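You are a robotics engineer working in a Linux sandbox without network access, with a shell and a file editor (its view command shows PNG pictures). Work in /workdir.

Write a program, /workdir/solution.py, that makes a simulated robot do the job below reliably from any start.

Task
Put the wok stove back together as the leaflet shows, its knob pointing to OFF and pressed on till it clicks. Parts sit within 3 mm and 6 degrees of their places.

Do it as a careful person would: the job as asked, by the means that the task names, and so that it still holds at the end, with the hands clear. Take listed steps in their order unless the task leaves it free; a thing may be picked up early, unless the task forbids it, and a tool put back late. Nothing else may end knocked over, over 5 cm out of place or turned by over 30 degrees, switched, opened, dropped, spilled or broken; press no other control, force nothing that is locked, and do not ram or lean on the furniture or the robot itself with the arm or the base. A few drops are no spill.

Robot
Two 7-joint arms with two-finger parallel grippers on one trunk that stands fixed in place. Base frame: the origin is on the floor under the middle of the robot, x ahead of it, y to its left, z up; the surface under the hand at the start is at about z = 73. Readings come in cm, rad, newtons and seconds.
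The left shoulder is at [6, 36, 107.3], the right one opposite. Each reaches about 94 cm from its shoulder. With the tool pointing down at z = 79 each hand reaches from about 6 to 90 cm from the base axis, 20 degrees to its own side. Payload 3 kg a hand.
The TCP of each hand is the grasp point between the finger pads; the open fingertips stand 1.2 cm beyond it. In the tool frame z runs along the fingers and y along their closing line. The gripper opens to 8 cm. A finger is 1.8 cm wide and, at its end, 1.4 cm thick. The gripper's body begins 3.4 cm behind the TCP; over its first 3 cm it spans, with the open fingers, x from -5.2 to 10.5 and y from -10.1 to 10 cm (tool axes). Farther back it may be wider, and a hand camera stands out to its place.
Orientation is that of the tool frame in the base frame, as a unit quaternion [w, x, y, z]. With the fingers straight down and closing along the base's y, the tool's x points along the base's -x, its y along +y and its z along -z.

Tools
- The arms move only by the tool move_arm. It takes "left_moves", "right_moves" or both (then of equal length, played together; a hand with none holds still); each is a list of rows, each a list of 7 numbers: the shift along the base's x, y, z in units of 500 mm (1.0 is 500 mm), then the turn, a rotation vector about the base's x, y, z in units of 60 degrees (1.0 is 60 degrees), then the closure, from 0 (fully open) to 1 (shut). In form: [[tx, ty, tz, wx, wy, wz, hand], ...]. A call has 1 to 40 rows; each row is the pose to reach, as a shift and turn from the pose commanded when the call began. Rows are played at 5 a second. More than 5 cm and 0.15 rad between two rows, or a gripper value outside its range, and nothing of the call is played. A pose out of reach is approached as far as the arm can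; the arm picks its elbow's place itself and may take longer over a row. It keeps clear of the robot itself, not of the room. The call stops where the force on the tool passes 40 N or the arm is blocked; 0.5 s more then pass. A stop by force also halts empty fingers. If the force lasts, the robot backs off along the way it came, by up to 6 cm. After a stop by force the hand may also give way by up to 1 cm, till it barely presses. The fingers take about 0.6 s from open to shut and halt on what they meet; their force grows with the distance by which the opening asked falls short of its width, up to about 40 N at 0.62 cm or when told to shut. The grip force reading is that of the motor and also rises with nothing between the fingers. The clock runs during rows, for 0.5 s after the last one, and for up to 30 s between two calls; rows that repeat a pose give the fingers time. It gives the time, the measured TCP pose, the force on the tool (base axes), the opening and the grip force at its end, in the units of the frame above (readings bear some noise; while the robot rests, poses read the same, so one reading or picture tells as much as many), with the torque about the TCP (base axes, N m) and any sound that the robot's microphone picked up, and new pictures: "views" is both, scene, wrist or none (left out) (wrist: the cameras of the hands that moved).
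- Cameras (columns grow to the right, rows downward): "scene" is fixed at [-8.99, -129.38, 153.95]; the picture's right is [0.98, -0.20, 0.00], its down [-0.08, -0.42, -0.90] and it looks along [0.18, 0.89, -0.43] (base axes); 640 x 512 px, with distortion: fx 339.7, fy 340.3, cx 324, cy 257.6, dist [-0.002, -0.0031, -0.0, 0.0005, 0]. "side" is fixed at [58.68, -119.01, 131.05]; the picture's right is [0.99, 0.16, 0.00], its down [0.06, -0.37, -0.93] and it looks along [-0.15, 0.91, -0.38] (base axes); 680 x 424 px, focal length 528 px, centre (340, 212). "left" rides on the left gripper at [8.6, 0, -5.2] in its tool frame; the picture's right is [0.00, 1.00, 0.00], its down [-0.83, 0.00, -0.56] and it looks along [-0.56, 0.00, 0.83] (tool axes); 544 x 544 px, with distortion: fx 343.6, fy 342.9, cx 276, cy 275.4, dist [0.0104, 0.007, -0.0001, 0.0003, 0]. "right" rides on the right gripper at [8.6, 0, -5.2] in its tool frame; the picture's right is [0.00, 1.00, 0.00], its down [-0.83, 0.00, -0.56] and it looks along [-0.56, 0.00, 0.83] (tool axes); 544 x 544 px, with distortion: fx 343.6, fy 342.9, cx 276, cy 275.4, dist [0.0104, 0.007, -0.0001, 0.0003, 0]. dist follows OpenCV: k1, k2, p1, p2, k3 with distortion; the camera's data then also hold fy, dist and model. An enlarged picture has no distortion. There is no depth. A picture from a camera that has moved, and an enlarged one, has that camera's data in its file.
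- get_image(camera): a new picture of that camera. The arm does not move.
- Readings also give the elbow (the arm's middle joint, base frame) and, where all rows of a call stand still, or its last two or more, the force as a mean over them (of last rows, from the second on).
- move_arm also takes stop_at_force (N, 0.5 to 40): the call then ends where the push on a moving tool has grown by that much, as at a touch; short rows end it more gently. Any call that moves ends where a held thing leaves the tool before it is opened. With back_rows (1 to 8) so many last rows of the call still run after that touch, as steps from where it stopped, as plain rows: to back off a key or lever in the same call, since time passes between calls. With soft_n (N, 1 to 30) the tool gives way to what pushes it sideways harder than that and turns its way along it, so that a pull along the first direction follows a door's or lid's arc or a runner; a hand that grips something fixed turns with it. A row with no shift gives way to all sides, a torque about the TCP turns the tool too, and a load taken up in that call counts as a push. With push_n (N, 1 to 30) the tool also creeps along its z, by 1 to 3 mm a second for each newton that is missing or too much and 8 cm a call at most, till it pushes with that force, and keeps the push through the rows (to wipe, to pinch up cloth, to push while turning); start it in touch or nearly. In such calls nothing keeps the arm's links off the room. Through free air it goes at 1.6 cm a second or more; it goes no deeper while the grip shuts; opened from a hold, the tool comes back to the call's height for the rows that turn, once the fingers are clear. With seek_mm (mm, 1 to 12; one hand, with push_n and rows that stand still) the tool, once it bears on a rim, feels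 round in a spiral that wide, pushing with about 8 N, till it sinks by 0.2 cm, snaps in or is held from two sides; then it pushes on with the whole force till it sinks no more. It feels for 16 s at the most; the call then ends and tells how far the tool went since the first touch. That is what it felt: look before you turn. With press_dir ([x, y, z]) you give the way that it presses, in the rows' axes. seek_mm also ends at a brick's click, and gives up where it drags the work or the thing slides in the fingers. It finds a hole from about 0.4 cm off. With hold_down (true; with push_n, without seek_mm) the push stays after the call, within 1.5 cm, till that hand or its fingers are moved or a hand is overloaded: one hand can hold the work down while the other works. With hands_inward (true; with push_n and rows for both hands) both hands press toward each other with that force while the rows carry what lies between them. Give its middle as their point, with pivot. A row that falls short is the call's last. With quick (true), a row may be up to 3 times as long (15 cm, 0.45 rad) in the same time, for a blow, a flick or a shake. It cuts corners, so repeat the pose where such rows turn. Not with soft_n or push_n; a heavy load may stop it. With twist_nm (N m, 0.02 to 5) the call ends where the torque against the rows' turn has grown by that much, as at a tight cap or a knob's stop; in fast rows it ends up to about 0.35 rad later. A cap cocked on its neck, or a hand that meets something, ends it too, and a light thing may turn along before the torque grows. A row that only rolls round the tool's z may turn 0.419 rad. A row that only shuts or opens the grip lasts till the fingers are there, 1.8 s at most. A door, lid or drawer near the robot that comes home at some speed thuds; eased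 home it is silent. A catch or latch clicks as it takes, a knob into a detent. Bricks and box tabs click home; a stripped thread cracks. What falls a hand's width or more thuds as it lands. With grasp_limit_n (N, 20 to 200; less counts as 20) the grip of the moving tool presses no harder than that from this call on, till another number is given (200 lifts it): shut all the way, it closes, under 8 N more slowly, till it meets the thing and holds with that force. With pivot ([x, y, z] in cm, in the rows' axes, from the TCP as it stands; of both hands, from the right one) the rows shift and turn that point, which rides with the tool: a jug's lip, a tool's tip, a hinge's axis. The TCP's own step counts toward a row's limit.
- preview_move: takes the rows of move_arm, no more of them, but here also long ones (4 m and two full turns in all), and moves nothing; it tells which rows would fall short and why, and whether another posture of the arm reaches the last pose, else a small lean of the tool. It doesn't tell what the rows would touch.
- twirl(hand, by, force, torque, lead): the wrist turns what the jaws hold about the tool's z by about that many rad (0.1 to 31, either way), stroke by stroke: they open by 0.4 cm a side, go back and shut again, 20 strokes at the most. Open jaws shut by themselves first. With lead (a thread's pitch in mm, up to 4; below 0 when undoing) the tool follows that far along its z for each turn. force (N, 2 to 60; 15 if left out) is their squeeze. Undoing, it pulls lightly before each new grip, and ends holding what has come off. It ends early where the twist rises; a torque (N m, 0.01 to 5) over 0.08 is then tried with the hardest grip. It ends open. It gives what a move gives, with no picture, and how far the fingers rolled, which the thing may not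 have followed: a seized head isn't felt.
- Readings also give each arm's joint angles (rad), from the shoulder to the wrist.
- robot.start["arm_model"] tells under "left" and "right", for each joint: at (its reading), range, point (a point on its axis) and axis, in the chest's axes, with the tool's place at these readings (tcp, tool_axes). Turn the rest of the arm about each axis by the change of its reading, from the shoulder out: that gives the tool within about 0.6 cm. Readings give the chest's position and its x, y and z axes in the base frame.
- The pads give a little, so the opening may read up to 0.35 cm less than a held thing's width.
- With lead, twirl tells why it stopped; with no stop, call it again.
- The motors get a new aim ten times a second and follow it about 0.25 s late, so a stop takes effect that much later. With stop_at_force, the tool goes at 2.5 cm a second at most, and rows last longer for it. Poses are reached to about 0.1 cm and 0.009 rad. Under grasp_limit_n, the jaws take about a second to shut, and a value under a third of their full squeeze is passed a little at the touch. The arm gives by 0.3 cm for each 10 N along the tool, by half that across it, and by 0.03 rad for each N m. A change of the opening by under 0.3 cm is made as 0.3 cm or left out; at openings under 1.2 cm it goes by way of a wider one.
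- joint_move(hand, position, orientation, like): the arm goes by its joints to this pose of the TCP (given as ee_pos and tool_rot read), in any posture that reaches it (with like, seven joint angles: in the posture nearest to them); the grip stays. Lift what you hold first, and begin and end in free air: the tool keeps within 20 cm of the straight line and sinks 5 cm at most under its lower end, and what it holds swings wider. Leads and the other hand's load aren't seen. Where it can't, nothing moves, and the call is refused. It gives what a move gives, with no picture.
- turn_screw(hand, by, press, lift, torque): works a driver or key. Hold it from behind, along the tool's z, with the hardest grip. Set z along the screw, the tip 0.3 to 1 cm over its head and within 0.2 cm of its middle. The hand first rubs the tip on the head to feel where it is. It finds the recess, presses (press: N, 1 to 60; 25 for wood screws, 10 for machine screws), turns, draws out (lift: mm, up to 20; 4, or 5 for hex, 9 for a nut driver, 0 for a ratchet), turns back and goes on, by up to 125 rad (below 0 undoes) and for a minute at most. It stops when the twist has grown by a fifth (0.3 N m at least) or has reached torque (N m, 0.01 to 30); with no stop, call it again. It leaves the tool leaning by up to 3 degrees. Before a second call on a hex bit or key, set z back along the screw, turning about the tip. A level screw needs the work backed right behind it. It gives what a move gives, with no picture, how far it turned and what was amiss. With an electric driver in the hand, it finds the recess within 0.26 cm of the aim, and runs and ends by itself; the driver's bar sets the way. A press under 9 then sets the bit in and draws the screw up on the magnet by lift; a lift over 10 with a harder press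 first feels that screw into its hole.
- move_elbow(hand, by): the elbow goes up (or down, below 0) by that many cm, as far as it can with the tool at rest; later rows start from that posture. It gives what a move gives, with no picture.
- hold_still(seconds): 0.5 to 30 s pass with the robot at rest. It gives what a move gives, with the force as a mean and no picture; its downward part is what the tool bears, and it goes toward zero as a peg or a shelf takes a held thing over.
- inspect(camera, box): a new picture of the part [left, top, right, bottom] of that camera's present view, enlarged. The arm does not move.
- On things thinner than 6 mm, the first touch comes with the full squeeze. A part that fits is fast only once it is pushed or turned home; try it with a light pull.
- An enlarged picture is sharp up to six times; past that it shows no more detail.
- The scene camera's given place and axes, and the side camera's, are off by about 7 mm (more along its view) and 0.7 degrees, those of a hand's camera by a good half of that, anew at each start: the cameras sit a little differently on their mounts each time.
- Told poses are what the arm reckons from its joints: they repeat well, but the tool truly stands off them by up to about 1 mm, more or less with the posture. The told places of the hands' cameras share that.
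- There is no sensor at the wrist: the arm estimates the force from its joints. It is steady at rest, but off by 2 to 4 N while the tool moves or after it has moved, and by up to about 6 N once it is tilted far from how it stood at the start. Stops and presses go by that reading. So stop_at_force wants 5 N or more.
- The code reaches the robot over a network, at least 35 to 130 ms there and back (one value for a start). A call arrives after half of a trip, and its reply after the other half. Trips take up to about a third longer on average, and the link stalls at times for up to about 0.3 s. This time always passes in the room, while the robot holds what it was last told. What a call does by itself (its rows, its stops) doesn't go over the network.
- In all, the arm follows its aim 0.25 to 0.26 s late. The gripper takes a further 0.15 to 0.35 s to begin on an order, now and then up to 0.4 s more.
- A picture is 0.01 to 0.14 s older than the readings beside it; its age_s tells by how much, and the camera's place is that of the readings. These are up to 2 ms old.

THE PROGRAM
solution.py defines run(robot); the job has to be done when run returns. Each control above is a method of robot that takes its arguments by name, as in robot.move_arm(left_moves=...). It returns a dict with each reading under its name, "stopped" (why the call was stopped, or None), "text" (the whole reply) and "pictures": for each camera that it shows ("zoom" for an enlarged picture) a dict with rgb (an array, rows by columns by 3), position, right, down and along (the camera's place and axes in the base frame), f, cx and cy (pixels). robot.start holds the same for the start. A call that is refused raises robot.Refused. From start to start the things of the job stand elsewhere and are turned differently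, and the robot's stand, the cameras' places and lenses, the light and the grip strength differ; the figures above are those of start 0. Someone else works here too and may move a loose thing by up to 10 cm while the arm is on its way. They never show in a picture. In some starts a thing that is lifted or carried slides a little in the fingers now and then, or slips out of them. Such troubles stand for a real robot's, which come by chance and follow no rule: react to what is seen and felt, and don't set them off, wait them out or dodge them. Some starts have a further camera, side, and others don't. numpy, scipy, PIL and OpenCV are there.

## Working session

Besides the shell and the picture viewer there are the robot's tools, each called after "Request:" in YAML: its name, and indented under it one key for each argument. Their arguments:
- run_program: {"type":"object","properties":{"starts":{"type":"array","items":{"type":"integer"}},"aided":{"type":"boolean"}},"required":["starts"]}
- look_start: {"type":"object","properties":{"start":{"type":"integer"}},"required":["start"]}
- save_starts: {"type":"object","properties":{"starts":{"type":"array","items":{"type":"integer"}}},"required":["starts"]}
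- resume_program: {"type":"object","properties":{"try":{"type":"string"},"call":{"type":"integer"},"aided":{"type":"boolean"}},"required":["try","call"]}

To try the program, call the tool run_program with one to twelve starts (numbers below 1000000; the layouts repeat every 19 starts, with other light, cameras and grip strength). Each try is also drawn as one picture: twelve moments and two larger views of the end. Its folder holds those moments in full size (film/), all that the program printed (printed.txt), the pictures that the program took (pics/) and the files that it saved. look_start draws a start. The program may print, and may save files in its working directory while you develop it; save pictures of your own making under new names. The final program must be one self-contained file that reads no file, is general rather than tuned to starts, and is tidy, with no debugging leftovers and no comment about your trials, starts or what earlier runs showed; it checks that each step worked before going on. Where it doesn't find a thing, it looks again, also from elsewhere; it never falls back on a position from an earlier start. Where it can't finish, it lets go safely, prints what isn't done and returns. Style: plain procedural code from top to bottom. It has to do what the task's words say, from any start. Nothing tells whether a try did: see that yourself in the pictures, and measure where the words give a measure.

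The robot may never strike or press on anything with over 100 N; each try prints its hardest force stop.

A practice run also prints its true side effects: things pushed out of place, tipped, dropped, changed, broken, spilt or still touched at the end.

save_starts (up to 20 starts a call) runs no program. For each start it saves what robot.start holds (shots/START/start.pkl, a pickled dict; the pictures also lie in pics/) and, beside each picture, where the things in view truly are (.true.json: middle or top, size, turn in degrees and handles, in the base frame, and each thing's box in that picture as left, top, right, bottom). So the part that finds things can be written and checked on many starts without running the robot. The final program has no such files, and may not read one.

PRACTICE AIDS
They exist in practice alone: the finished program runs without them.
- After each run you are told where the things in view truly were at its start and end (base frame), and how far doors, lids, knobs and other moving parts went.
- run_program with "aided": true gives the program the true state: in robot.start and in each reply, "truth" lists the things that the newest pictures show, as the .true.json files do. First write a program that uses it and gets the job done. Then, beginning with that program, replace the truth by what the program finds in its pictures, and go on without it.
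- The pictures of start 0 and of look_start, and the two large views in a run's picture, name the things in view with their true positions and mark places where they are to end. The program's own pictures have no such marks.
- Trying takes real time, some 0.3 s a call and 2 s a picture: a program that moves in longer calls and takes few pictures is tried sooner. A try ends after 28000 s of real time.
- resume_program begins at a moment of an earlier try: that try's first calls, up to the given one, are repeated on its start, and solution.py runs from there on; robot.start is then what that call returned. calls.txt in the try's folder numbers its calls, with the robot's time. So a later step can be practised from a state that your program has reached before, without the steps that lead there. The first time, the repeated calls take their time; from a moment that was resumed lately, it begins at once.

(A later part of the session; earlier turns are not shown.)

```bash
cd /workdir && cat dev/src/c_*.py dev/src/d_*.py
```

```text
def best_of(results):
    return max(results, key=lambda result: result[1])


def polish(views, shape, pose, others=(), spread=0.15, lean=3.0, tries=8, stiff=FREE):
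    """Fits from several nearby first guesses, as chamfers put look-alike edges side by side."""
    chance = np.random.default_rng(0)
    best = fit(views, shape, pose, others, FINE, stiff)
    middle = carry(pose, shape.edges[:, 0].mean(0))
    sight = unit(middle - views[-1].camera[:3, 3])
    free = np.array(stiff) == 0
    for k in range(tries):
        nudge = (0.4 * chance.normal(0, spread, 3) + 2 * chance.normal(0, spread) * sight) * free[:3]
        twist = np.radians(chance.normal(0, lean, 3)) * free[3:]
        twist -= (twist @ pose[:3, 2]) * pose[:3, 2]
        guess = shift(*nudge) @ spin_at(middle, twist) @ (best[0] if k > tries / 2 else pose)
        best = best_of([best, fit(views, shape, guess, others, FINE if k % 2 else COARSE, stiff)])
    return best_of([best, fit(views, shape, best[0], others, FINE[2:], stiff)])


def leanings(shape):
    """The ways in which a round part may lean, as turns about its middle."""
    radius, height = shape.edges[:, 0, 0].max(), shape.edges[:, 0, 2].max()
    angles = (7, 14) if radius > 7 else (9, 18) if radius > 4 else (13, 26, 38)
    turns = [np.eye(4)]
    for k, degrees in enumerate(angles):
        for angle in np.linspace(0, 2 * np.pi, 12 if k else 8, endpoint=False):
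            turns.append(spin_at(UP * height / 2, np.radians(degrees) * np.array([np.cos(angle), np.sin(angle), 0])))
    return turns


def share_in_sight(view, shape, pose, others):
    """1 for a thing in plain sight, less where much of it is hidden or outside the picture."""
    return min(len(visible_edges(view, shape, pose, others)[0]) / (0.35 * len(shape.edges)), 1.0)


def without_edges_of(view, known):
    """The view with the edges of known things rubbed out, so that a search passes them by."""
    slant = view.slant.copy()
    for one in known:
        for pixel in project(view, visible_edges(view, one.shape, one.pose, known)[0]):
            cv2.circle(slant, (round(pixel[0]), round(pixel[1])), 3, (0, 0), -1)
    return SimpleNamespace(**{**vars(view), "slant": slant})


def scan(view, shape, levels, heading=0.0, others=()):
    """Where in the picture an upright model matches, best first; `levels` gives a place's height."""
    found, apart = [], []
    for x in np.arange(28.0, 96, 8):
        for y in np.arange(-64.0, 65, 8):
            pose = shift(x, y, levels(x, y)) @ turn("z", heading)
            if in_picture(view, project(view, pose[:3, 3]), -10):
                match, pose = sweep(view, shape, pose, 4.1, others, 60)
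                found.append((match * share_in_sight(view, shape, pose, others), pose))
    for match, pose in sorted(found, key=lambda match: -match[0]):
        if all(np.linalg.norm((pose - other)[:2, 3]) > 2.5 for _, other in apart):
            apart.append((match, pose))
    return apart


def settle(view, shape, pose, others, half=1.6):
    """The best fit of a round part near an upright first guess, however it leans."""
    swept = [sweep(view, shape, pose @ leaning, half, others) for leaning in leanings(shape)]
    swept = sorted(swept[1:], key=lambda match: -match[0])[:3] + swept[:1]
    return best_of([fit([view], shape, guess, others) for _, guess in swept])


def find_stove(view, level):
    found = []
    for _, collar in scan(view, COLLAR, lambda x, y: level)[:4]:
        swept = [sweep(view, STOVE, collar @ turn("z", degrees), 0.6, samples=250) for degrees in range(0, 360, 3)]
        for _, guess in sorted(swept, key=lambda match: -match[0])[:4]:
            found.append(fit([view], STOVE, guess, reaches=(0.5, 0.4) + COARSE, stiff=(0, 0, 0, 300, 300, 0)))
    return best_of(found + [(None, 0.0)])


def with_pointer(view, pose):
    """The knob's pose turned to its white pointer, or None if no such bright stripe shows."""
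    headings, radii, sides = np.arange(0, 360, 2), np.arange(0.4, 1.65, 0.05), np.arange(-0.36, 0.37, 0.02)
    stripe = np.stack(np.meshgrid(radii, sides, 2.44), -1).reshape(-1, 3)
    pixels = np.array([project(view, carry(pose @ turn("z", heading), stripe)) for heading in headings])
    light = sample(view.image, pixels).mean(2).reshape(len(headings), len(sides), len(radii))
    light -= np.maximum(light[:, :6].mean(1), light[:, -6:].mean(1))[:, None]
    contrast = np.median(light[:, 8:-8].mean(1), axis=1)
    if contrast.max() < 0.04:
        return None
    best = light[contrast.argmax()]
    weights = (best / best.max(0).clip(0.01)).clip(0.3, 0.7) - 0.299
    slope = np.polyfit(radii, sides @ weights / weights.sum(0), 1)[0]
    return pose @ turn("z", headings[contrast.argmax()] + np.degrees(slope))


def is_dark(view, shape, pose):
    """Whether the picture is clearly darker within a model's outline than it is on the whole."""
    inside = project(view, carry(pose, shape.edges[:, 0] - 0.3 * shape.edges[:, 2:].sum(1)))
    return np.median(sample(view.image, inside[None])) < 0.87 * np.median(view.image)


def measure(view, kind, guess, others):
    """A loose or seated part's pose near a guess, or None if it isn't there."""
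    in_holder = kind is SUPPORT
    shape, stiff = (kind.standing, LEVEL) if in_holder else (kind.shape, FREE)
    pose, score = polish([view], shape, guess, others, stiff=stiff)
    if score < 0.72:
        guess = sweep(view, shape, guess, 1.6, others)[1] if in_holder else settle(view, shape, guess, others)[0]
        pose, score = best_of([(pose, score + 0.02), polish([view], shape, guess, others, stiff=stiff)])
    if score < 0.5 or in_holder and not is_dark(view, shape, pose):
        return None
    return with_pointer(view, pose) if kind is KNOB else pose


def measure_held(view, kind, guess, tool):
    """A held part's pose, or None. It may have slid down between the pads, or been turned there."""
    pose, score = guess, 0.0
    for degrees in (0, -5, 5, -10, 10):
        turned = spin_at(tool[:3, 3], np.radians(degrees) * tool[:3, 1]) @ guess
        fits = [fit([view], kind.shape, raised(turned, -slid), stiff=CLAMPED) for slid in np.arange(-0.3, 2, 0.3)]
        found = polish([view], kind.shape, best_of(fits)[0], spread=0.05, lean=0.7)
        if found[1] > score + 0.05:
            pose, score = found
        if score > 0.68:
            break
    if score < 0.5:
        return None
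    pointed = with_pointer(view, pose) if kind is KNOB else None
    return pose if pointed is None else pointed


# ---------------------------------------------------------------- arms

DOWN = turn("y", 180)
OPEN = 8.0


def tool_pose(reading, hand):
    pose = shift(*reading[hand + "_ee_pos"])
    pose[:3, :3] = Rotation.from_quat(np.roll(reading[hand + "_tool_rot"], -1)).as_matrix()
    return pose


def make_arm(robot, hand):
    """`aim` and `asked` are the commanded pose and opening, `tool` and `opening` the measured ones."""
    start = robot.start
    tool, picture = tool_pose(start, hand), start["pictures"][hand]
    shoulder = np.add(start["chest position"], np.dot(start["arm_model"][hand]["point"][1], start["chest axes"]))
    return SimpleNamespace(robot=robot, hand=hand, side=np.sign(shoulder[1]), shoulder=shoulder,
                           aim=tool, tool=tool, asked=OPEN, opening=start[hand + "_opening"], load=None,
                           force=np.zeros(3), snapped=False,
                           lens=picture, mount=inverse(tool) @ told_camera(picture), mount_error=np.eye(4))


def play(arm, poses, **options):
    """Moves the tool through the poses. Gives the last reply."""
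    for first in range(0, len(poses), 20):
        batch = poses[first:first + 20]
        rows = [[*(pose - arm.aim)[:3, 3] / 50, *rotation_of(pose @ inverse(arm.aim)) / np.radians(60),
                 1 - arm.asked / OPEN] for pose in batch]
        reply = arm.robot.move_arm(**{arm.hand + "_moves": np.array(rows).tolist()}, **options)
        arm.tool, arm.opening = tool_pose(reply, arm.hand), reply[arm.hand + "_opening"]
        arm.force = np.array(reply[arm.hand + "_force"])
        arm.snapped |= any(sound in str(reply.get("heard")) for sound in ("snap", "click"))
        arm.aim = arm.tool if reply["stopped"] or "push_n" in options else batch[-1]
        if reply["stopped"]:
            break
    return reply


def grip(arm, opening):
    arm.asked = min(opening, OPEN)
    for _ in range(3):
        if not play(arm, [arm.aim] * 3)["stopped"]:
            break


def spare_reach(arm, pose):
    """How much farther the wrist could be from the shoulder."""
    flange = pose[:3, 3] - 20.7 * pose[:3, 2] - arm.shoulder
    along = flange @ pose[:3, 2]
    return 71.9 - np.hypot(along, np.linalg.norm(flange - along * pose[:3, 2]) - 8.8)


def within_reach(arm, pose, spare=2.5):
    """The pose, drawn in towards the shoulder if it is too far out."""
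    inward = unit((arm.shoulder - pose[:3, 3]) * [1, 1, 0])
    for _ in range(3):
        pose = shift(*inward * max(spare - spare_reach(arm, pose), 0)) @ pose
    return pose


def easiest_yaw(arm, pose):
    return heading_of(pose[:3, 3] - arm.shoulder) - 45 * arm.side


def yaw_of(arm, pose):
    """The hand's turn about the vertical, counted the way round that its wrist can go."""
    *_, z, w = Rotation.from_matrix((pose @ DOWN)[:3, :3]).as_quat()
    easiest = easiest_yaw(arm, pose)
    return easiest + wrap(2 * heading_of((w, z)) - easiest)


def line(arm, start, goal, pace=3.5):
    """Evenly spaced poses from one pose to another."""
    ends = []
    for pose in (start, goal):
        yaw = yaw_of(arm, pose)
        ends.append([*pose[:3, 3], yaw, *rotation_of(turn("z", -yaw) @ pose @ DOWN)])
    change = np.subtract(ends[1], ends[0])
    angle = np.radians(abs(change[3])) + np.linalg.norm(change[4:])
    count = int(max(np.linalg.norm(change[:3]) / pace, angle / 0.13)) + 1
    return [shift(*a[:3]) @ turn("z", a[3]) @ spin(a[4:]) @ DOWN for a in np.linspace(*ends, count + 1)[1:]]


def glide(arm, goal, pace=3.5, **options):
    return play(arm, line(arm, arm.aim, goal, pace) + [goal], **options)


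def gap_between(first, second):
    """About how far apart two things are."""
    gaps = []
    for one, other in ((first, second), (second, first)):
        points = carry(inverse(other.pose) @ one.pose, one.shape.edges[::3, 0])
        gaps.append(depth_outside(other.shape, points).min())
    return min(gaps) - first.margin - second.margin


def clearance(moving, standing):
    return min((gap_between(a, b) for a in moving for b in standing), default=np.inf)


def hand_at(pose, opening, load=None):
    things = [thing(PALM, pose, 0.25), thing(fingers(round(opening, 1)), pose)]
    return things + ([thing(load.shape, pose @ load.pose)] if load else [])


def travel(arm, goal, standing):
    """Goes up, across and down to the goal, no higher than it takes to clear what stands about."""
    start = arm.aim
    spare = min(spare_reach(arm, start), spare_reach(arm, goal), 2.5)
    for height in min(start[2, 3], goal[2, 3]) + np.arange(0, 30, 2):
        ends = [raised(pose, max(height - pose[2, 3], 0)) for pose in (start, goal)]
        across = [within_reach(arm, pose, spare) for pose in ends[:1] + line(arm, *ends)]
        if all(clearance(hand_at(pose, arm.opening, arm.load), standing) > (2 if arm.load else 1.2) for pose in across):
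            break
    corners = [start] + across + [goal]
    path = [pose for a, b in zip(corners, corners[1:]) for pose in line(arm, a, b, 4.5)]
    return not play(arm, path + [goal])["stopped"]


def viewpoint(arm, point, distance, yaw, lean):
    """Where the tool has to be for its camera to face a point."""
    pose = turn("z", yaw) @ turn("y", -lean) @ DOWN
    return within_reach(arm, shift(*(point - carry(pose @ arm.mount, UP * distance))) @ pose)


def look(arm, target=None):
    """The hand camera's view, enlarged to a thing and its margin if one is given."""
    size = np.array(arm.lens["rgb"].shape[1::-1])
    middle, half = size / 2, size.min() / 2
    if target:
        camera = arm.tool @ arm.mount @ arm.mount_error
        points = carry(inverse(camera) @ target.pose, target.shape.edges[:, 0])
        scale = arm.lens["f"] / np.maximum(points[:, 2:], 2)
        pixels = [arm.lens["cx"], arm.lens["cy"]] + scale * points[:, :2]
        low = (pixels - scale * target.margin).min(0).clip(0, size)
        high = (pixels + scale * target.margin).max(0).clip(0, size)
        half = np.clip((high - low).max() / 2, half / 6, half)
        middle = np.clip((low + high) / 2, half, size - half)
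    area = [int(value) for value in (*middle - half, *middle + half)]
    picture = arm.robot.inspect(camera=arm.hand, box=area)["pictures"]["zoom"]
    own_fingers = thing(fingers(round(arm.opening, 1)), arm.tool, 0.15)
    return make_view(picture, told_camera(picture) @ arm.mount_error, [own_fingers])
```

```bash
cd /workdir && cat dev/src/e_*.py dev/src/f_*.py
```

```text
# ---------------------------------------------------------------- finding things

TABLE_GUESS = 73.0

# Points of the worktop to face, each with the hand's yaw and lean.
STATIONS = [(66, -22, 0, -15), (66, 22, 0, -15), (64, -1, 0, -15), (48, -38, 0, -25), (48, 38, 0, -25),
            (42, 1, 0, -30), (80, -12, 170, -35), (80, 12, -170, -35), (72, -45, 60, -15), (72, 45, -60, -15)]

# Views of the stove for checking a camera: yaw, lean and how far to aim beside its middle.
CHECK_VIEWS = [(0, -25, 0), (0, 25, 6), (65, 0, -7), (-65, 0, 7), (-160, -30, -6), (-110, -15, 0), (-35, 10, -6), (35, -10, 6)]


def pose_of(job, item):
    return job.stove @ item.seat if item.seated else item.pose


def scenery(job, without=None):
    """All that is known to stand about."""
    if job.stove is None:
        return []
    things = [thing(TABLE, raised(job.board, -BOARD_HEIGHT)), thing(BOARD, job.board), thing(STOVE, job.stove)]
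    things += [thing(HOLDER, pose) for pose in job.holders]
    return things + [thing(item.kind.shape, pose_of(job, item)) for item in job.items
                     if pose_of(job, item) is not None and item is not without]


def screens(job, without=None):
    """The things that may hide a part."""
    return scenery(job, without)[2:]


def level_at(job, x, y):
    on_board = depth_outside(BOARD, carry(inverse(job.board), [[x, y, job.board[2, 3] - 0.5]]))[0] < 0
    return job.board[2, 3] - (0 if on_board else BOARD_HEIGHT)


def rest_pose(arm):
    return shift(40, 42 * arm.side, 108) @ DOWN


def go(job, arm, goal):
    """Takes a hand to a pose, once the other hand is out of its way."""
    standing = scenery(job) + ([] if job.board is None else [thing(BEHIND_BOARD, job.board)])
    for other in job.arms:
        if other is not arm and np.linalg.norm((other.aim - rest_pose(other))[:3, 3]) > 1:
            travel(other, rest_pose(other), standing)
    return travel(arm, goal, standing)


def view_from(job, station):
    x, y, yaw, lean = station
    arm = next(arm for arm in job.arms if arm.side * y >= 0)
    if arm.asked < OPEN:
        grip(arm, OPEN)
    go(job, arm, viewpoint(arm, np.array([x, y, TABLE_GUESS]), 48, yaw, lean))
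    return arm, look(arm)


def board_under(stove):
    return shift(*stove[:3, 3]) @ turn("z", heading_of(stove[:3, 0])) @ shift(-1.8, 0, -STOVE_HEIGHT)


def locate_stove(job):
    for station in STATIONS:
        _, view = view_from(job, station)
        pose, score = find_stove(view, TABLE_GUESS + BOARD_HEIGHT + STOVE_HEIGHT)
        if score > 0.5:
            job.stove, job.board = pose, board_under(pose)
            return
    raise Stuck("the stove was not found")


def refit_stove(view, pose, others, half, stiff=FREE):
    swept = [sweep(view, STOVE, pose @ turn("z", degrees), half, others, 250) for degrees in (-2, 0, 2)]
    guess = max(swept, key=lambda match: match[0])[1]
    return best_of([fit([view], STOVE, first, others, (0.4,) + COARSE, stiff) for first in (pose, guess)])


def solve_mount(sightings, stove):
    """The error of a camera's told pose, and the stove's pose, that agree with all its sightings."""
    marks = FITTINGS.edges[::25, 0]

    def unpack(values):
        return shift(*values[:3]) @ spin(values[3:6]), stove @ shift(*values[6:9]) @ spin(values[9:])

    def misfit(values):
        error, pose = unpack(values)
        terms = [0.6 * values[:3], 40 * values[3:6], 300 * pose[2, :2]]
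        for told, seen in sightings:
            expected, found = carry(inverse(told @ error) @ pose, marks), carry(seen, marks)
            terms.append((expected[:, :2] * found[:, 2:] / expected[:, 2:] - found[:, :2]).ravel())
        return np.concatenate(terms)

    return unpack(least_squares(misfit, np.zeros(12)).x)


def feel_plate(job, arm):
    """Pictures tell heights least well, so the shut fingertips touch the stove's plate lightly."""
    spot = job.stove @ shift(-8, 0, 1.2) @ DOWN
    grip(arm, 0)
    go(job, arm, raised(spot, 1.5))
    for _ in range(12):
        if glide(arm, raised(arm.aim, -0.25), 0.1)["stopped"] or (arm.tool - arm.aim)[2, 3] > 0.2:
            break
    rise = (arm.tool - spot)[2, 3]
    glide(arm, raised(spot, 5))
    arm.mount_error = inverse(arm.mount) @ shift(0, 0, -rise) @ arm.mount @ arm.mount_error
    job.stove = raised(job.stove, rise)


def calibrate(job, arm):
    """Looks at the stove from several sides to learn how the camera really sits on the hand."""
    sightings = []
    facing = heading_of(job.stove[:3, 3] - arm.shoulder)
    for yaw, lean, aside in CHECK_VIEWS:
        yaw = facing + yaw * arm.side
        go(job, arm, viewpoint(arm, job.stove[:3, 3] + carry(turn("z", yaw), [0, aside, 0]), 31, yaw, lean))
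        view = look(arm, thing(FITTINGS, job.stove, 3))
        pose, score = refit_stove(view, job.stove, [], 1.5 if sightings else 3.0)
        if score > 0.5:
            sightings.append((view.camera @ inverse(arm.mount_error), view.to_camera @ pose))
            arm.mount_error, job.stove = solve_mount(sightings, job.stove)
        if len(sightings) == 5:
            feel_plate(job, arm)
            job.board = board_under(job.stove)
            return
    raise Stuck(f"the {arm.hand} hand's camera could not be checked against the stove")


def refit_board(job, view):
    guess = sweep(view, BOARD, job.board, 4, screens(job), 200)[1]
    pose, score = fit([view], BOARD, guess, screens(job), (0.5, 0.4, 0.3, 0.2, 0.15), LEVEL)
    if score > 0.5:
        job.board = pose


def sight(job, arm, item, guess, resting=True):
    """Takes an enlarged picture round a guess. Gives the part's pose if it is seen to rest there."""
    view = look(arm, thing(item.kind.shape, guess, 2.0))
    pose = measure(view, item.kind, guess, screens(job, item))
    if pose is None or tilt_of(pose) > 42 or share_in_sight(view, item.kind.shape, pose, screens(job, item)) < 0.4:
        return None
    standing = [one for one in scenery(job, item) if one.shape is not HOLDER]
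    return pose if not resting or abs(clearance([thing(item.kind.shape, pose)], standing)) < 0.5 else None


def hunt(job, arm, view, item):
    """Looks more closely at the likeliest places for a part in a wide view."""
    shape, others = item.kind.standing or item.kind.shape, screens(job)
    unexplained = without_edges_of(view, scenery(job)[1:])
    matches = scan(unexplained, shape, lambda x, y: level_at(job, x, y), heading_of(job.board[:3, 0]), others)
    free = [pose for match, pose in matches if match > 0.35 and clearance([thing(shape, pose)], others) > -0.8]
    for guess in free[:4]:
        item.pose = sight(job, arm, item, guess)
        if item.pose is not None and carry(inverse(job.board), item.pose[:3, 3])[0] > 16:
            # The leaflet's drawings look like the parts, but they shift when seen from elsewhere.
            glide(arm, shift(-3, -8 * arm.side, 0) @ arm.aim)
            again = sight(job, arm, item, item.pose)
            if item.kind is SUPPORT or again is None or np.linalg.norm((again - item.pose)[:3, 3]) > 0.5:
                item.pose = None
        if item.pose is not None:
            if item.kind is SUPPORT:
                job.holders.append(item.pose)
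            return


def survey(job, station):
    """Forgets the loose parts that have left their places in this view, and seeks the missing ones."""
    arm, view = view_from(job, station)
    refit_board(job, view)
    for item in job.items:
        shape, others = item.kind.standing or item.kind.shape, screens(job, item)
        if not item.seated and item.pose is not None and share_in_sight(view, shape, item.pose, others) == 1:
            if sweep(view, shape, item.pose, 0.5, others)[0] < 0.3:
                forget(item)
    missed = set()
    for item in job.items:
        if not item.seated and item.pose is None and item.kind.name not in missed:
            hunt(job, arm, view, item)
            if item.pose is None:
                missed.add(item.kind.name)


def forget(item):
    item.last_seen, item.pose = item.pose[:2, 3], None


def locate(job, item):
    """Surveys from one station after another, nearest to the part's last place first."""
    for station in sorted(STATIONS, key=lambda place: np.linalg.norm(place[:2] - item.last_seen)):
        if item.pose is None:
            survey(job, station)
    if item.pose is None:
        raise Stuck(f"the {item.kind.name} was not found")


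# ---------------------------------------------------------------- planning

SPINS = range(0, 360, 15)
APPROACH_SLACK = 1.3


def grasps(kind):
    """Each way to hold a part: its cost and the tool's pose on the part, best first."""
    ways = []
    for lean in (0, -10, 10, -20, 20, -30, 30, -40):
        reach_down = 1.2 * np.cos(np.radians(lean)) + 0.9 * abs(np.sin(np.radians(lean)))
        for rank, tips in enumerate(kind.tips):
            cost = rank + max(lean / 7, -lean / 10) * (2 if kind.wall else 1)
            for side in sorted({kind.wall, -kind.wall}):
                hold = shift(0, side, tips + reach_down) @ turn("y", -lean) @ DOWN
                ways += [(cost, turn("z", degrees) @ hold) for degrees in kind.grips or (0,)]
    return sorted(ways, key=lambda way: way[0])


def strain(arm, pose, before):
    """What a pose costs the arm in reach, in the wrist's twist and in turning from the pose before."""
    reach = min(spare_reach(arm, pose), spare_reach(arm, raised(pose, 5)))
    yaw = yaw_of(arm, pose)
    twist = abs(yaw - easiest_yaw(arm, pose))
    if reach < 0.4 or twist > 150:
        return np.inf
    across = max(-arm.side * pose[1, 3] - 12, 0)
    return max(3 - reach, 0) ** 2 + max(twist - 115, 0) / 20 + abs(yaw - yaw_of(arm, before)) / 150 + across / 4


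def crowding(job, item, pose, opening, least):
    """What a pose costs by taking the hand near other things; nearer than `least` won't do."""
    hand = hand_at(pose, opening) + hand_at(raised(pose, 2.5), opening)[1:]
    standing = scenery(job, item)
    if clearance(hand, standing) < least:
        return np.inf
    beside = clearance([thing(one.shape, raised(one.pose, 0.6), one.margin) for one in hand], standing)
    behind = clearance(hand, [thing(BEHIND_BOARD, job.board)])
    return 5 * max(0.8 - beside, 0) + 3 * max(1.5 - behind, 0)


def best_pose(job, arm, item, place, grasp, slack, before, limit=np.inf, least=0.12):
    """The cheapest pose of the tool for a grasp on a part at a place, with its cost."""
    poses = [place @ turn("z", degrees) @ grasp for degrees in ((0,) if item.kind.grips else SPINS)]
    best = np.inf, None
    for cost, pose in sorted(((strain(arm, pose, before), pose) for pose in poses), key=lambda way: way[0]):
        if cost >= min(best[0], limit):
            break
        cost += crowding(job, item, pose, item.kind.width + slack, least)
        if cost < best[0] - 0.05:
            best = cost, pose
    return best


def plan_move(job, item, seat):
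    """The best hand and grasp to take a part from where it is to a seat, or None."""
    best, limit = None, 40.0
    for own_cost, grasp in grasps(item.kind):
        if own_cost >= limit or gap_between(thing(PALM, grasp), thing(item.kind.shape, np.eye(4))) < 0.4:
            continue
        for arm in job.arms:
            cost, pick = best_pose(job, arm, item, item.pose, grasp, APPROACH_SLACK, arm.aim, limit - own_cost)
            if own_cost + cost < limit:
                cost += own_cost
                cost += best_pose(job, arm, item, job.stove @ seat, grasp, item.kind.slack, pick, limit - cost)[0]
                if cost < limit:
                    best, limit = SimpleNamespace(arm=arm, grasp=inverse(item.pose) @ pick, cost=cost), cost
    return best
```

```bash
cd /workdir && cat dev/src/g_*.py; cat dev/debug.py; cat dev/build.py
```

```text
# ---------------------------------------------------------------- handling the parts

class Stuck(Exception):
    """The job can't go on."""


def lifted_off(pose, grasp, height):
    """A grasp's pose, backed off along the part's own axis."""
    return pose @ shift(0, 0, height) @ grasp


def pick_up(job, item, seat):
    """Closes in on a part, measuring it anew on the way, and lifts it. Gives the arm that holds it."""
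    for height in (11, 4):
        plan = plan_move(job, item, seat)
        if plan is None:
            raise Stuck(f"there is no way to take hold of the {item.kind.name}")
        arm = plan.arm
        grip(arm, item.kind.width + APPROACH_SLACK if height < 5 else OPEN)
        go(job, arm, within_reach(arm, lifted_off(item.pose, plan.grasp, height), 0.4))
        pose = sight(job, arm, item, item.pose)
        if pose is None:
            forget(item)
            return None
        item.pose = pose
    above, goal = lifted_off(item.pose, plan.grasp, 3), item.pose @ plan.grasp
    glide(arm, above)
    glide(arm, goal, 0.4, stop_at_force=14)
    if np.linalg.norm((arm.tool - goal)[:3, 3]) < 0.35:
        grip(arm, 0)
        if abs(arm.opening - item.kind.width) < 0.45:
            arm.load = thing(item.kind.shape, inverse(arm.tool) @ item.pose)
            forget(item)
            glide(arm, raised(arm.aim, 2.5), 0.6)
            return arm
        grip(arm, item.kind.width + APPROACH_SLACK)
    glide(arm, above, 1)
    return None


def still_holds(arm, item):
    return arm.opening > item.kind.width - 0.45


def measure_load(job, arm, item):
    """Measures how the part sits in the fingers and, in the same camera, where the stove is."""
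    guess = arm.tool @ arm.load.pose
    pose = measure_held(look(arm, thing(item.kind.shape, guess, 1.8)), item.kind, guess, arm.tool)
    if pose is not None:
        arm.load.pose = inverse(arm.tool) @ pose
    others = screens(job)[1:] + [thing(item.kind.shape, arm.tool @ arm.load.pose, 0.15)]
    stove, score = refit_stove(look(arm), job.stove, others, 0.6, LEVEL)
    if score > 0.5:
        job.stove = stove
    return pose is not None


def steer(arm, goal, point):
    """Brings a point that rides with the tool to its goal more exactly than the joints' friction would."""
    glide(arm, goal, 0.5)
    for _ in range(4):
        miss = (carry(goal, point) - carry(arm.tool, point)) * [1, 1, 0]
        if np.linalg.norm(miss) < 0.02:
            break
        play(arm, [shift(*0.6 * miss) @ arm.aim] * 2)


def hover(job, arm, item, seat):
    """Holds the part over a seat till it is measured to be in line. Gives the tool's pose for the seat."""
    kind, place = item.kind, job.stove @ seat
    for looks in range(6):
        held = inverse(place) @ arm.tool @ arm.load.pose
        place = job.stove @ seat @ turn("z", 0 if kind.grips else heading_of(held[:3, 0]))
        _, goal = best_pose(job, arm, item, place, inverse(arm.load.pose), kind.slack, arm.aim, least=-0.15)
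        if goal is None:
            return None
        over = raised(goal, kind.entry + (1.0 if looks else 2.0))
        if looks and np.linalg.norm((over - arm.tool)[:3, 3]) < 0.5 and tilt_of(inverse(over) @ arm.tool) < 3:
            return goal
        place = job.stove @ seat
        go(job, arm, raised(over, 0.5))
        glide(arm, over)
        if not still_holds(arm, item):
            return None
        measure_load(job, arm, item)
    return None


def press(arm, goal, force):
    """Pushes down ever harder, keeping the tool over its goal, till something snaps in or the push is firm."""
    for _ in range(25):
        aside = ((goal - arm.tool)[:3, 3] + 0.01 * arm.force) * [1, 1, 0]
        step = np.clip(0.015 * (force + 1 - arm.force[2]), 0.08, 0.25)
        reply = play(arm, [shift(*0.6 * aside - step * UP) @ arm.aim] * 2)
        if reply["stopped"] or arm.snapped or arm.force[2] > force or (goal - arm.tool)[2, 3] > 0.35:
            break
    glide(arm, raised(goal, (arm.tool - goal)[2, 3]))


def lower(arm, item, goal):
    """Lowers the part into its seat. Gives how far short of it the part stopped."""
    kind, foot = item.kind, arm.load.pose[:3, 3]
    arm.snapped = False
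    steer(arm, raised(goal, kind.entry + 0.25), foot)
    glide(arm, raised(arm.aim, -kind.entry - 0.35), 0.15, stop_at_force=10)
    if (arm.tool - goal)[2, 3] > 0.8 * kind.entry:
        play(arm, [arm.aim] * 5, push_n=12, seek_mm=3, press_dir=[0, 0, -1])
    short = (arm.tool - goal)[2, 3]
    if short < 0.8 * kind.entry and (short > 0.12 or kind.tight):
        press(arm, goal, 33 if kind is KNOB else 26 if kind.tight else 15)
    return (arm.tool - goal)[2, 3]


def let_go(arm, item):
    grip(arm, item.kind.width + item.kind.slack)
    item.pose, arm.load = arm.tool @ arm.load.pose, None
    glide(arm, raised(arm.aim, 4), 0.8)
    grip(arm, OPEN)
    glide(arm, raised(arm.aim, 3))


def put_down(job, arm, item, seat):
    """Sets the held part into a seat and lets go."""
    for _ in range(4):
        goal = hover(job, arm, item, seat)
        if goal is None:
            break
        short = lower(arm, item, goal)
        if short < 0.2:
            return let_go(arm, item)
        glide(arm, raised(goal, item.kind.entry + 1.0), 0.5)
    if still_holds(arm, item):
        raise Stuck(f"the {item.kind.name} would not go into its seat")
    item.last_seen, arm.load = arm.tool[:2, 3], None


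def is_seated(job, item):
    off = inverse(job.stove @ item.seat) @ item.pose
    turned = abs(heading_of(off[:3, 0])) if item.kind.grips else 0
    return np.linalg.norm(off[:3, 3]) < 0.28 and tilt_of(off) < 4 and turned < 4


def install(job, item):
    for _ in range(8):
        locate(job, item)
        arm = pick_up(job, item, item.seat)
        if arm:
            put_down(job, arm, item, item.seat)
            if item.pose is not None:
                pose = sight(job, arm, item, job.stove @ item.seat if item.kind is SUPPORT else item.pose, False)
                if pose is None:
                    forget(item)
                else:
                    item.pose = pose
                    if is_seated(job, item):
                        item.seated = True
                        return
    raise Stuck(f"the {item.kind.name} would not stay in its seat")


def run(robot):
    items = [SimpleNamespace(kind=kind, seat=seat, pose=None, seated=False, last_seen=np.array([66.0, 0.0]))
             for kind in LEAFLET_ORDER for seat in kind.seats]
    job = SimpleNamespace(arms=[make_arm(robot, hand) for hand in ("right", "left")],
                          stove=None, board=None, holders=[], items=items)
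    try:
        locate_stove(job)
        for arm, station in zip(job.arms, STATIONS):
            calibrate(job, arm)
            survey(job, station)
        for item in items:
            install(job, item)
    except Stuck as trouble:
        print("Not done:", trouble)
    for arm in job.arms:
        go(job, arm, rest_pose(arm))
import pickle,time,functools
np.set_printoptions(precision=2,suppress=True,linewidth=190)
DBG=SimpleNamespace(n=0,calls=0,job=None,clock=0,save=True,force=0)
_LOG=open('log.txt','w')
def _say(*a): print('[%d %.0fs]'%(DBG.calls,DBG.clock),*a,file=_LOG,flush=True)
def _p(P): return 'None' if P is None else '%s t%.1f h%.1f'%(P[:3,3],tilt_of(P),heading_of(P[:3,0]))
def _draw(view,items,name):
    im=(255*(view.rgb/255.)**(1/1.3)).astype(np.uint8)
    for shape,pose,others in items:
        for u in project(view,visible_edges(view,shape,pose,others)[0]):
            cv2.circle(im,(int(u[0]*16),int(u[1]*16)),12,(0,255,0),-1,cv2.LINE_AA,4)
    cv2.imwrite('d%03d_%s.jpg'%(DBG.calls,name.replace(' ','_')),im[::-1,::-1,::-1])
_NAMES={id(v):k for k,v in list(globals().items()) if k.isupper() and hasattr(v,'edges')}
_NAMES.update({id(k.shape):k.name for k in LEAFLET_ORDER})
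def _keep(view,name,guess,pose,others,**k):
    p=view.raw[0]; q={a:p[a] for a in('f','cx','cy')}; q['png']=cv2.imencode('.png',p['rgb'])[1]
    arm=DBG.arm
    pickle.dump(dict(picture=q,camera=view.camera,tool=arm.tool,opening=arm.opening,hand=arm.hand,name=name,guess=guess,pose=pose,held=arm.load is not None,
        others=[(_NAMES.get(id(o.shape)),o.pose,o.margin) for o in others],**k),open('v%03d_%s.pkl'%(DBG.calls,name.replace(' ','_')),'wb'))
def _wrap(name):
    def deco(f):
        old=globals()[name]
        globals()[name]=lambda *a,**k: f(old,*a,**k)
    return deco
class _Robot:
    def __init__(s,r): s.r=r; s.start=r.start; s.Refused=r.Refused
    def __getattr__(s,n):
        f=getattr(s.r,n)
        def g(**k):
            r=f(**k); DBG.calls+=1; DBG.clock=r.get('clock',DBG.clock)
            if r.get('stopped') : _say('STOP',r['stopped'],{h:r[h+'_force'] for h in HANDS if h+'_moves' in k})
            for key in r:
                if 'sound' in key or 'hear' in key: _say('SOUND',key,r[key])
            return r
        return g
@_wrap('run')
def _(old,robot): t=time.process_time(); old(_Robot(robot)); _say('cpu',round(time.process_time()-t))
@_wrap('make_view')
def _(old,picture,camera,in_front):
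    v=old(picture,camera,in_front); v.raw=(picture,camera,in_front[0].pose); return v
@_wrap('look')
def _(old,arm,*a,**k): DBG.arm=arm; return old(arm,*a,**k)
@_wrap('polish')
def _(old,*a,**k):
    r=old(*a,**k); DBG.scores.append(round(r[1],2)); DBG.poses.append(r); return r
def _m(old,view,kind,guess,others,**k):
    DBG.scores=[]; DBG.poses=[]; r=old(view,kind,guess,others)
    if k: others=[]
    P=best_of(DBG.poses)[0] if r is None else r
    _say('  measure',kind.name,DBG.scores,'OK' if r is not None else 'NO',_p(P),'moved',(P-guess)[:3,3],'%.1fdeg'%tilt_of(inverse(guess)@P))
    _keep(view,kind.name,guess,P,others,standing=not k.get('held'),score=max(DBG.scores))
    _draw(view,[(not k.get('held') and kind.standing or kind.shape,P,others)],kind.name)
    return r
_wrap('measure')(_m)
_wrap('measure_held')(lambda *a: _m(*a,held=True))
@_wrap('feel_plate')
def _(old,job,arm): z=job.stove[2,3]; old(job,arm); _say('rise %.2f'%(job.stove[2,3]-z))
@_wrap('refit_stove')
def _(old,view,pose,others,*a):
    r=old(view,pose,others,*a)
    if others: _keep(view,'stove',pose,r[0],others)
    if others: _say('  stove %.2f'%r[1],_p(r[0]),'moved',(r[0]-pose)[:3,3]); _draw(view,[(STOVE,r[0],others)],'stove')
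    return r
@_wrap('calibrate')
def _(old,job,arm): DBG.job=job; old(job,arm); _say('calibrated',arm.hand,_p(job.stove),arm.mount_error[:3,3])
@_wrap('survey')
def _(old,job,station): _say('survey',station); old(job,station); _say('missing',[i.kind.name for i in job.items if i.pose is None])
@_wrap('plan_move')
def _(old,job,item,seat,*a):
    t=time.process_time(); r=old(job,item,seat,*a)
    if r is None: _say('plan',item.kind.name,None)
    else:
        P=item.pose@r.grasp
        _say('plan',item.kind.name,r.arm.hand,'cost %.1f yaw %.0f lean %.0f'%(r.cost,yaw_of(r.arm,P),180-tilt_of(r.grasp)),r.grasp[:3,3],'reach %.1f (%.1fs)'%(spare_reach(r.arm,P),time.process_time()-t))
    return r
@_wrap('pick_up')
def _(old,job,item,*a):
    r=old(job,item,*a); _say('PICKED' if r else 'PICK FAILED',item.kind.name,r and r.opening); return r
@_wrap('lower')
def _(old,arm,item,goal,*a):
    r=old(arm,item,goal,*a); _say('lower short %.2f'%r,'off',(inverse(goal@arm.load.pose)@arm.tool@arm.load.pose)[:3,3],'yaw %.0f reach %.1f'%(yaw_of(arm,goal),spare_reach(arm,goal))); return r
@_wrap('press')
def _(old,arm,goal,*a):
    DBG.trace=[]; r=old(arm,goal,*a); _say('press',' '.join('%s%s'%((t-goal)[:3,3],f) for t,f in DBG.trace[-3:]),len(DBG.trace)); return r
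DBG.trace=[]
@_wrap('play')
def _(old,arm,*a,**k):
    o=arm.opening; r=old(arm,*a,**k); DBG.trace.append((arm.tool,arm.force))
    if arm.load is not None and abs(o-arm.opening)>0.06 and arm.asked==0: _say('OPENING CHANGED',o,arm.opening,_p(arm.tool))
    return r
@_wrap('is_seated')
def _(old,job,item,*a):
    r=old(job,item,*a); _say('SEATED' if r else 'NOT SEATED',item.kind.name,_p(inverse(job.stove@item.seat)@item.pose)); return r
import sys,glob
src=''.join(open(f).read() for f in sorted(glob.glob('/workdir/dev/src/*.py')))
open('/workdir/dev/sol.py','w').write(src)
for a in sys.argv[1:]: src+='\n\n'+open('/workdir/dev/%s.py'%a).read()
open('/workdir/solution.py','w').write(src)
```

```bash
cd /workdir && ls; ls runs | tail -8; ls runs/027 | head -30; cat dev/sim.py dev/util.py dev/odd.py dev/ed.py dev/droptest.py
```

```text
dev
pics
runs
shots
solution.py
start0
027_start62
027_start63
027_start64
027_start65
027_start66
027_start67
027_start68
027_start69
from util import *
KINDS={k.name:k for k in LEAFLET_ORDER}
def truth(s): return json.load(open('/workdir/shots/%d/pics/000_scene.true.json'%(s%19)))['things']
class R: pass
def fake_job(s):
    r=R(); r.start=pickle.load(open('/workdir/shots/%d/start.pkl'%s,'rb'))
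    T=truth(s); st=[t for t in T if t['name']=='wok stove'][0]
    stove=shift(st['centre'][0]+1.2,st['centre'][1],81.2)
    items=[]; holders=[]
    for kind in LEAFLET_ORDER:
        ts=[t for t in T if t['name']==kind.name]
        for seat,t in zip(kind.seats,ts):
            c=np.array(t['centre']); h=kind.shape.edges[:,0,2].max()
            P=shift(c[0]+(1.2 if kind is SUPPORT else 0),c[1],c[2]-h/2)
            if t['tilt']>2:
                b=board_under(stove); d=c-b[:3,3]
                ax=np.array([0,np.sign(d[0]),0]) if abs(d[0])-17>abs(d[1])-40 else np.array([-np.sign(d[1]),0,0])
                P=spin_at(c,np.radians(t['tilt'])*ax)@P
            if kind is KNOB: P=P@turn('z',t['yaw']+180)
            if kind is SUPPORT: holders.append(P)
            items.append(SimpleNamespace(kind=kind,seat=seat,pose=P,seated=False,last_seen=None))
    return SimpleNamespace(arms=[make_arm(r,h) for h in('right','left')],stove=stove,board=board_under(stove),holders=holders,items=items)
if __name__=='__main__':
    for s in range(19):
        print(s,' | '.join('%s %s%s'%(t['name'].replace('wok ','').replace('burner ','')[:6],','.join('%.0f'%v for v in t['centre'][:2]),' t%d'%t['tilt'] if t['tilt'] else '') for t in truth(s) if 'leaf' not in t['name'] and 'tray' not in t['name'] and 'board' not in t['name']))
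import sys,pickle,json,glob,time; sys.path.insert(0,'/workdir/dev')
import numpy as np, cv2
from sol import *
import sol
np.set_printoptions(precision=2,suppress=True,linewidth=150)
def undist(p):
    if 'dist' not in p: return p
    K=np.array([[p['f'],0,p['cx']-.5],[0,p.get('fy',p['f']),p['cy']-.5],[0,0,1]]); K2=K.copy(); K2[1,1]=p['f']
    q={k:v for k,v in p.items() if k not in('dist','fy')}; q['rgb']=cv2.undistort(p['rgb'],K,np.array(p['dist']),None,K2); return q
MOUNT=shift(8.6,0,-5.2); MOUNT[:3,:3]=np.array([[0,1,0],[-0.8266,0,-0.5628],[-0.5628,0,0.8266]]).T
def mkview(p,err=np.eye(4),opening=8):
    c=told_camera(p); return make_view(undist(p),c@err,[thing(fingers(opening),c@inverse(MOUNT),0.3)])
def calmat(f):
    p=pickle.load(open(f,'rb')); return shift(p['tx'],p['ty'],p['tz'])@spin([-p['rx'],-p['ry'],-p['rz']])
def draw(view,items,others=(),gain=1.4,scale=1):
    im=cv2.resize((255*(view.rgb/255.)**(1/gain)).astype(np.uint8),None,fx=scale,fy=scale,interpolation=cv2.INTER_CUBIC)
    for shape,pose in items:
        for u in project(view,visible_edges(view,shape,pose,others)[0]):
            u=(u+.5)*scale-.5; cv2.circle(im,(int(u[0]*16),int(u[1]*16)),12,(0,255,0),-1,cv2.LINE_AA,4)
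    return np.ascontiguousarray(im[::-1,::-1])
def sheet(ims,cols,out='/tmp/a.png',size=500,labels=None):
    ims=[cv2.resize(i,(size,size),interpolation=cv2.INTER_AREA) for i in ims]
    for i,l in zip(ims,labels or []): cv2.putText(i,l,(3,14),0,0.45,(255,255,0),1,cv2.LINE_AA)
    while len(ims)%cols: ims.append(np.zeros_like(ims[0]))
    cv2.imwrite(out,np.vstack([np.hstack(ims[k:k+cols]) for k in range(0,len(ims),cols)])[...,::-1])
SHAPES={k:v for k,v in vars(sol).items() if k.isupper() and hasattr(v,'edges')}; SHAPES.update({k.name:k.shape for k in LEAFLET_ORDER})
KINDS={k.name:k for k in LEAFLET_ORDER}
def load(f):
    w=SimpleNamespace(**pickle.load(open(f,'rb'))); w.file=f
    w.picture['rgb']=cv2.imdecode(w.picture['png'],1)
    w.view=make_view(w.picture,w.camera,[thing(fingers(round(w.opening,1)),w.tool,0.15)])
    w.others=[thing(SHAPES[n],p,m) for n,p,m in w.others if n in SHAPES]
    return w
import sys,glob,re,numpy as np
for d in sorted(glob.glob('/workdir/runs/%s*'%sys.argv[1])):
    L=(open(d+'/printed.txt').read()+open(d+'/log.txt').read()).split('\n'); s=int(d.split('start')[1]); print('==',d[14:],'layout',s%19,L[-2][:40] if len(L)>1 else '')
    started=False; nos=0
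    for l in L:
        if ' plan ' in l: started=True
        show=False
        if not l.startswith('['): show=bool(l.strip())
        elif any(k in l for k in('STOP','FAILED','NOT SEATED','None','CHANGED')): show=True
        elif 'SOUND' in l: show='snap' not in l
        elif started and 'survey' in l: show=True
        elif started and ' measure ' in l:
            m=np.array(re.search(r'moved \[(.*?)\]',l).group(1).split(),float); deg=float(re.search(r'([\d.]+)deg',l).group(1))
            show=' NO ' in l or np.linalg.norm(m)>0.7 or deg>3
        elif ' stove ' in l: show=float(l.split('stove ')[1][:4])<0.56
        elif 'lower short' in l: show=abs(float(l.split('short ')[1].split()[0]))>0.15
        elif ' plan ' in l: show=float(l.split('cost ')[1].split()[0])>9
        if show: print('  ',l.replace('stopped in row','row').replace('the force on the tool changed by as much as was asked; the commanded pose now lies on the row\'s line, as far along as the tool got','force')[:190])
    if not any('snap' in l for l in L): print('   !! no snap')
def sub(f,a,b,n=1):
    import glob
    f=glob.glob('/workdir/dev/src/%s*'%f)[0] if len(f)==1 else '/workdir/dev/'+f
    s=open(f).read(); assert a in s,(f,a); assert n==0 or s.count(a)==1,(f,a,s.count(a)); open(f,'w').write(s.replace(a,b))
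def install(job,item):
    rng=DBG.rng=getattr(DBG,'rng',None) or np.random.default_rng(int(1e4*job.stove[0,3])%1000)
    for _ in range(2):
        try: locate(job,item); arm=pick_up(job,item,item.seat)
        except Stuck: return
        if arm: break
    else: return
    _,goal=best_pose(job,arm,item,job.stove@item.seat,inverse(arm.load.pose),item.kind.slack,arm.aim,least=-0.15)
    if goal is None: return
    for o in job.arms:
        if o is not arm: travel(o,rest_pose(o),scenery(job))
    global play
    real=play; got=[]
    play=lambda a,p,**k: (got.extend(p),dict(stopped=None))[1]
    travel(arm,raised(goal,item.kind.entry+1.5),scenery(job)); play=real
    k=int(rng.integers(0,min(5,len(got))))
    rows=[[*(p-arm.aim)[:3,3]/50,*rotation_of(p@inverse(arm.aim))/np.radians(60),1 if i<k else 1-(item.kind.width+.6)/8] for i,p in enumerate(got[:20])]
    arm.robot.move_arm(**{arm.hand+'_moves':np.array(rows).tolist()}); arm.aim=got[:20][-1]; arm.load=None; arm.asked=8
    glide(arm,raised(arm.aim,5)); item.seated=False; item.pose=shift(0,0,0)
    print(item.kind.name,k,end='; ')
    if item is job.items[-1]:
        for n,st in enumerate(STATIONS[:2]):
            a,v=view_from(job,st); _draw(v,[],'end%d'%n)ls: cannot access 'runs/027': No such file or directory
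```

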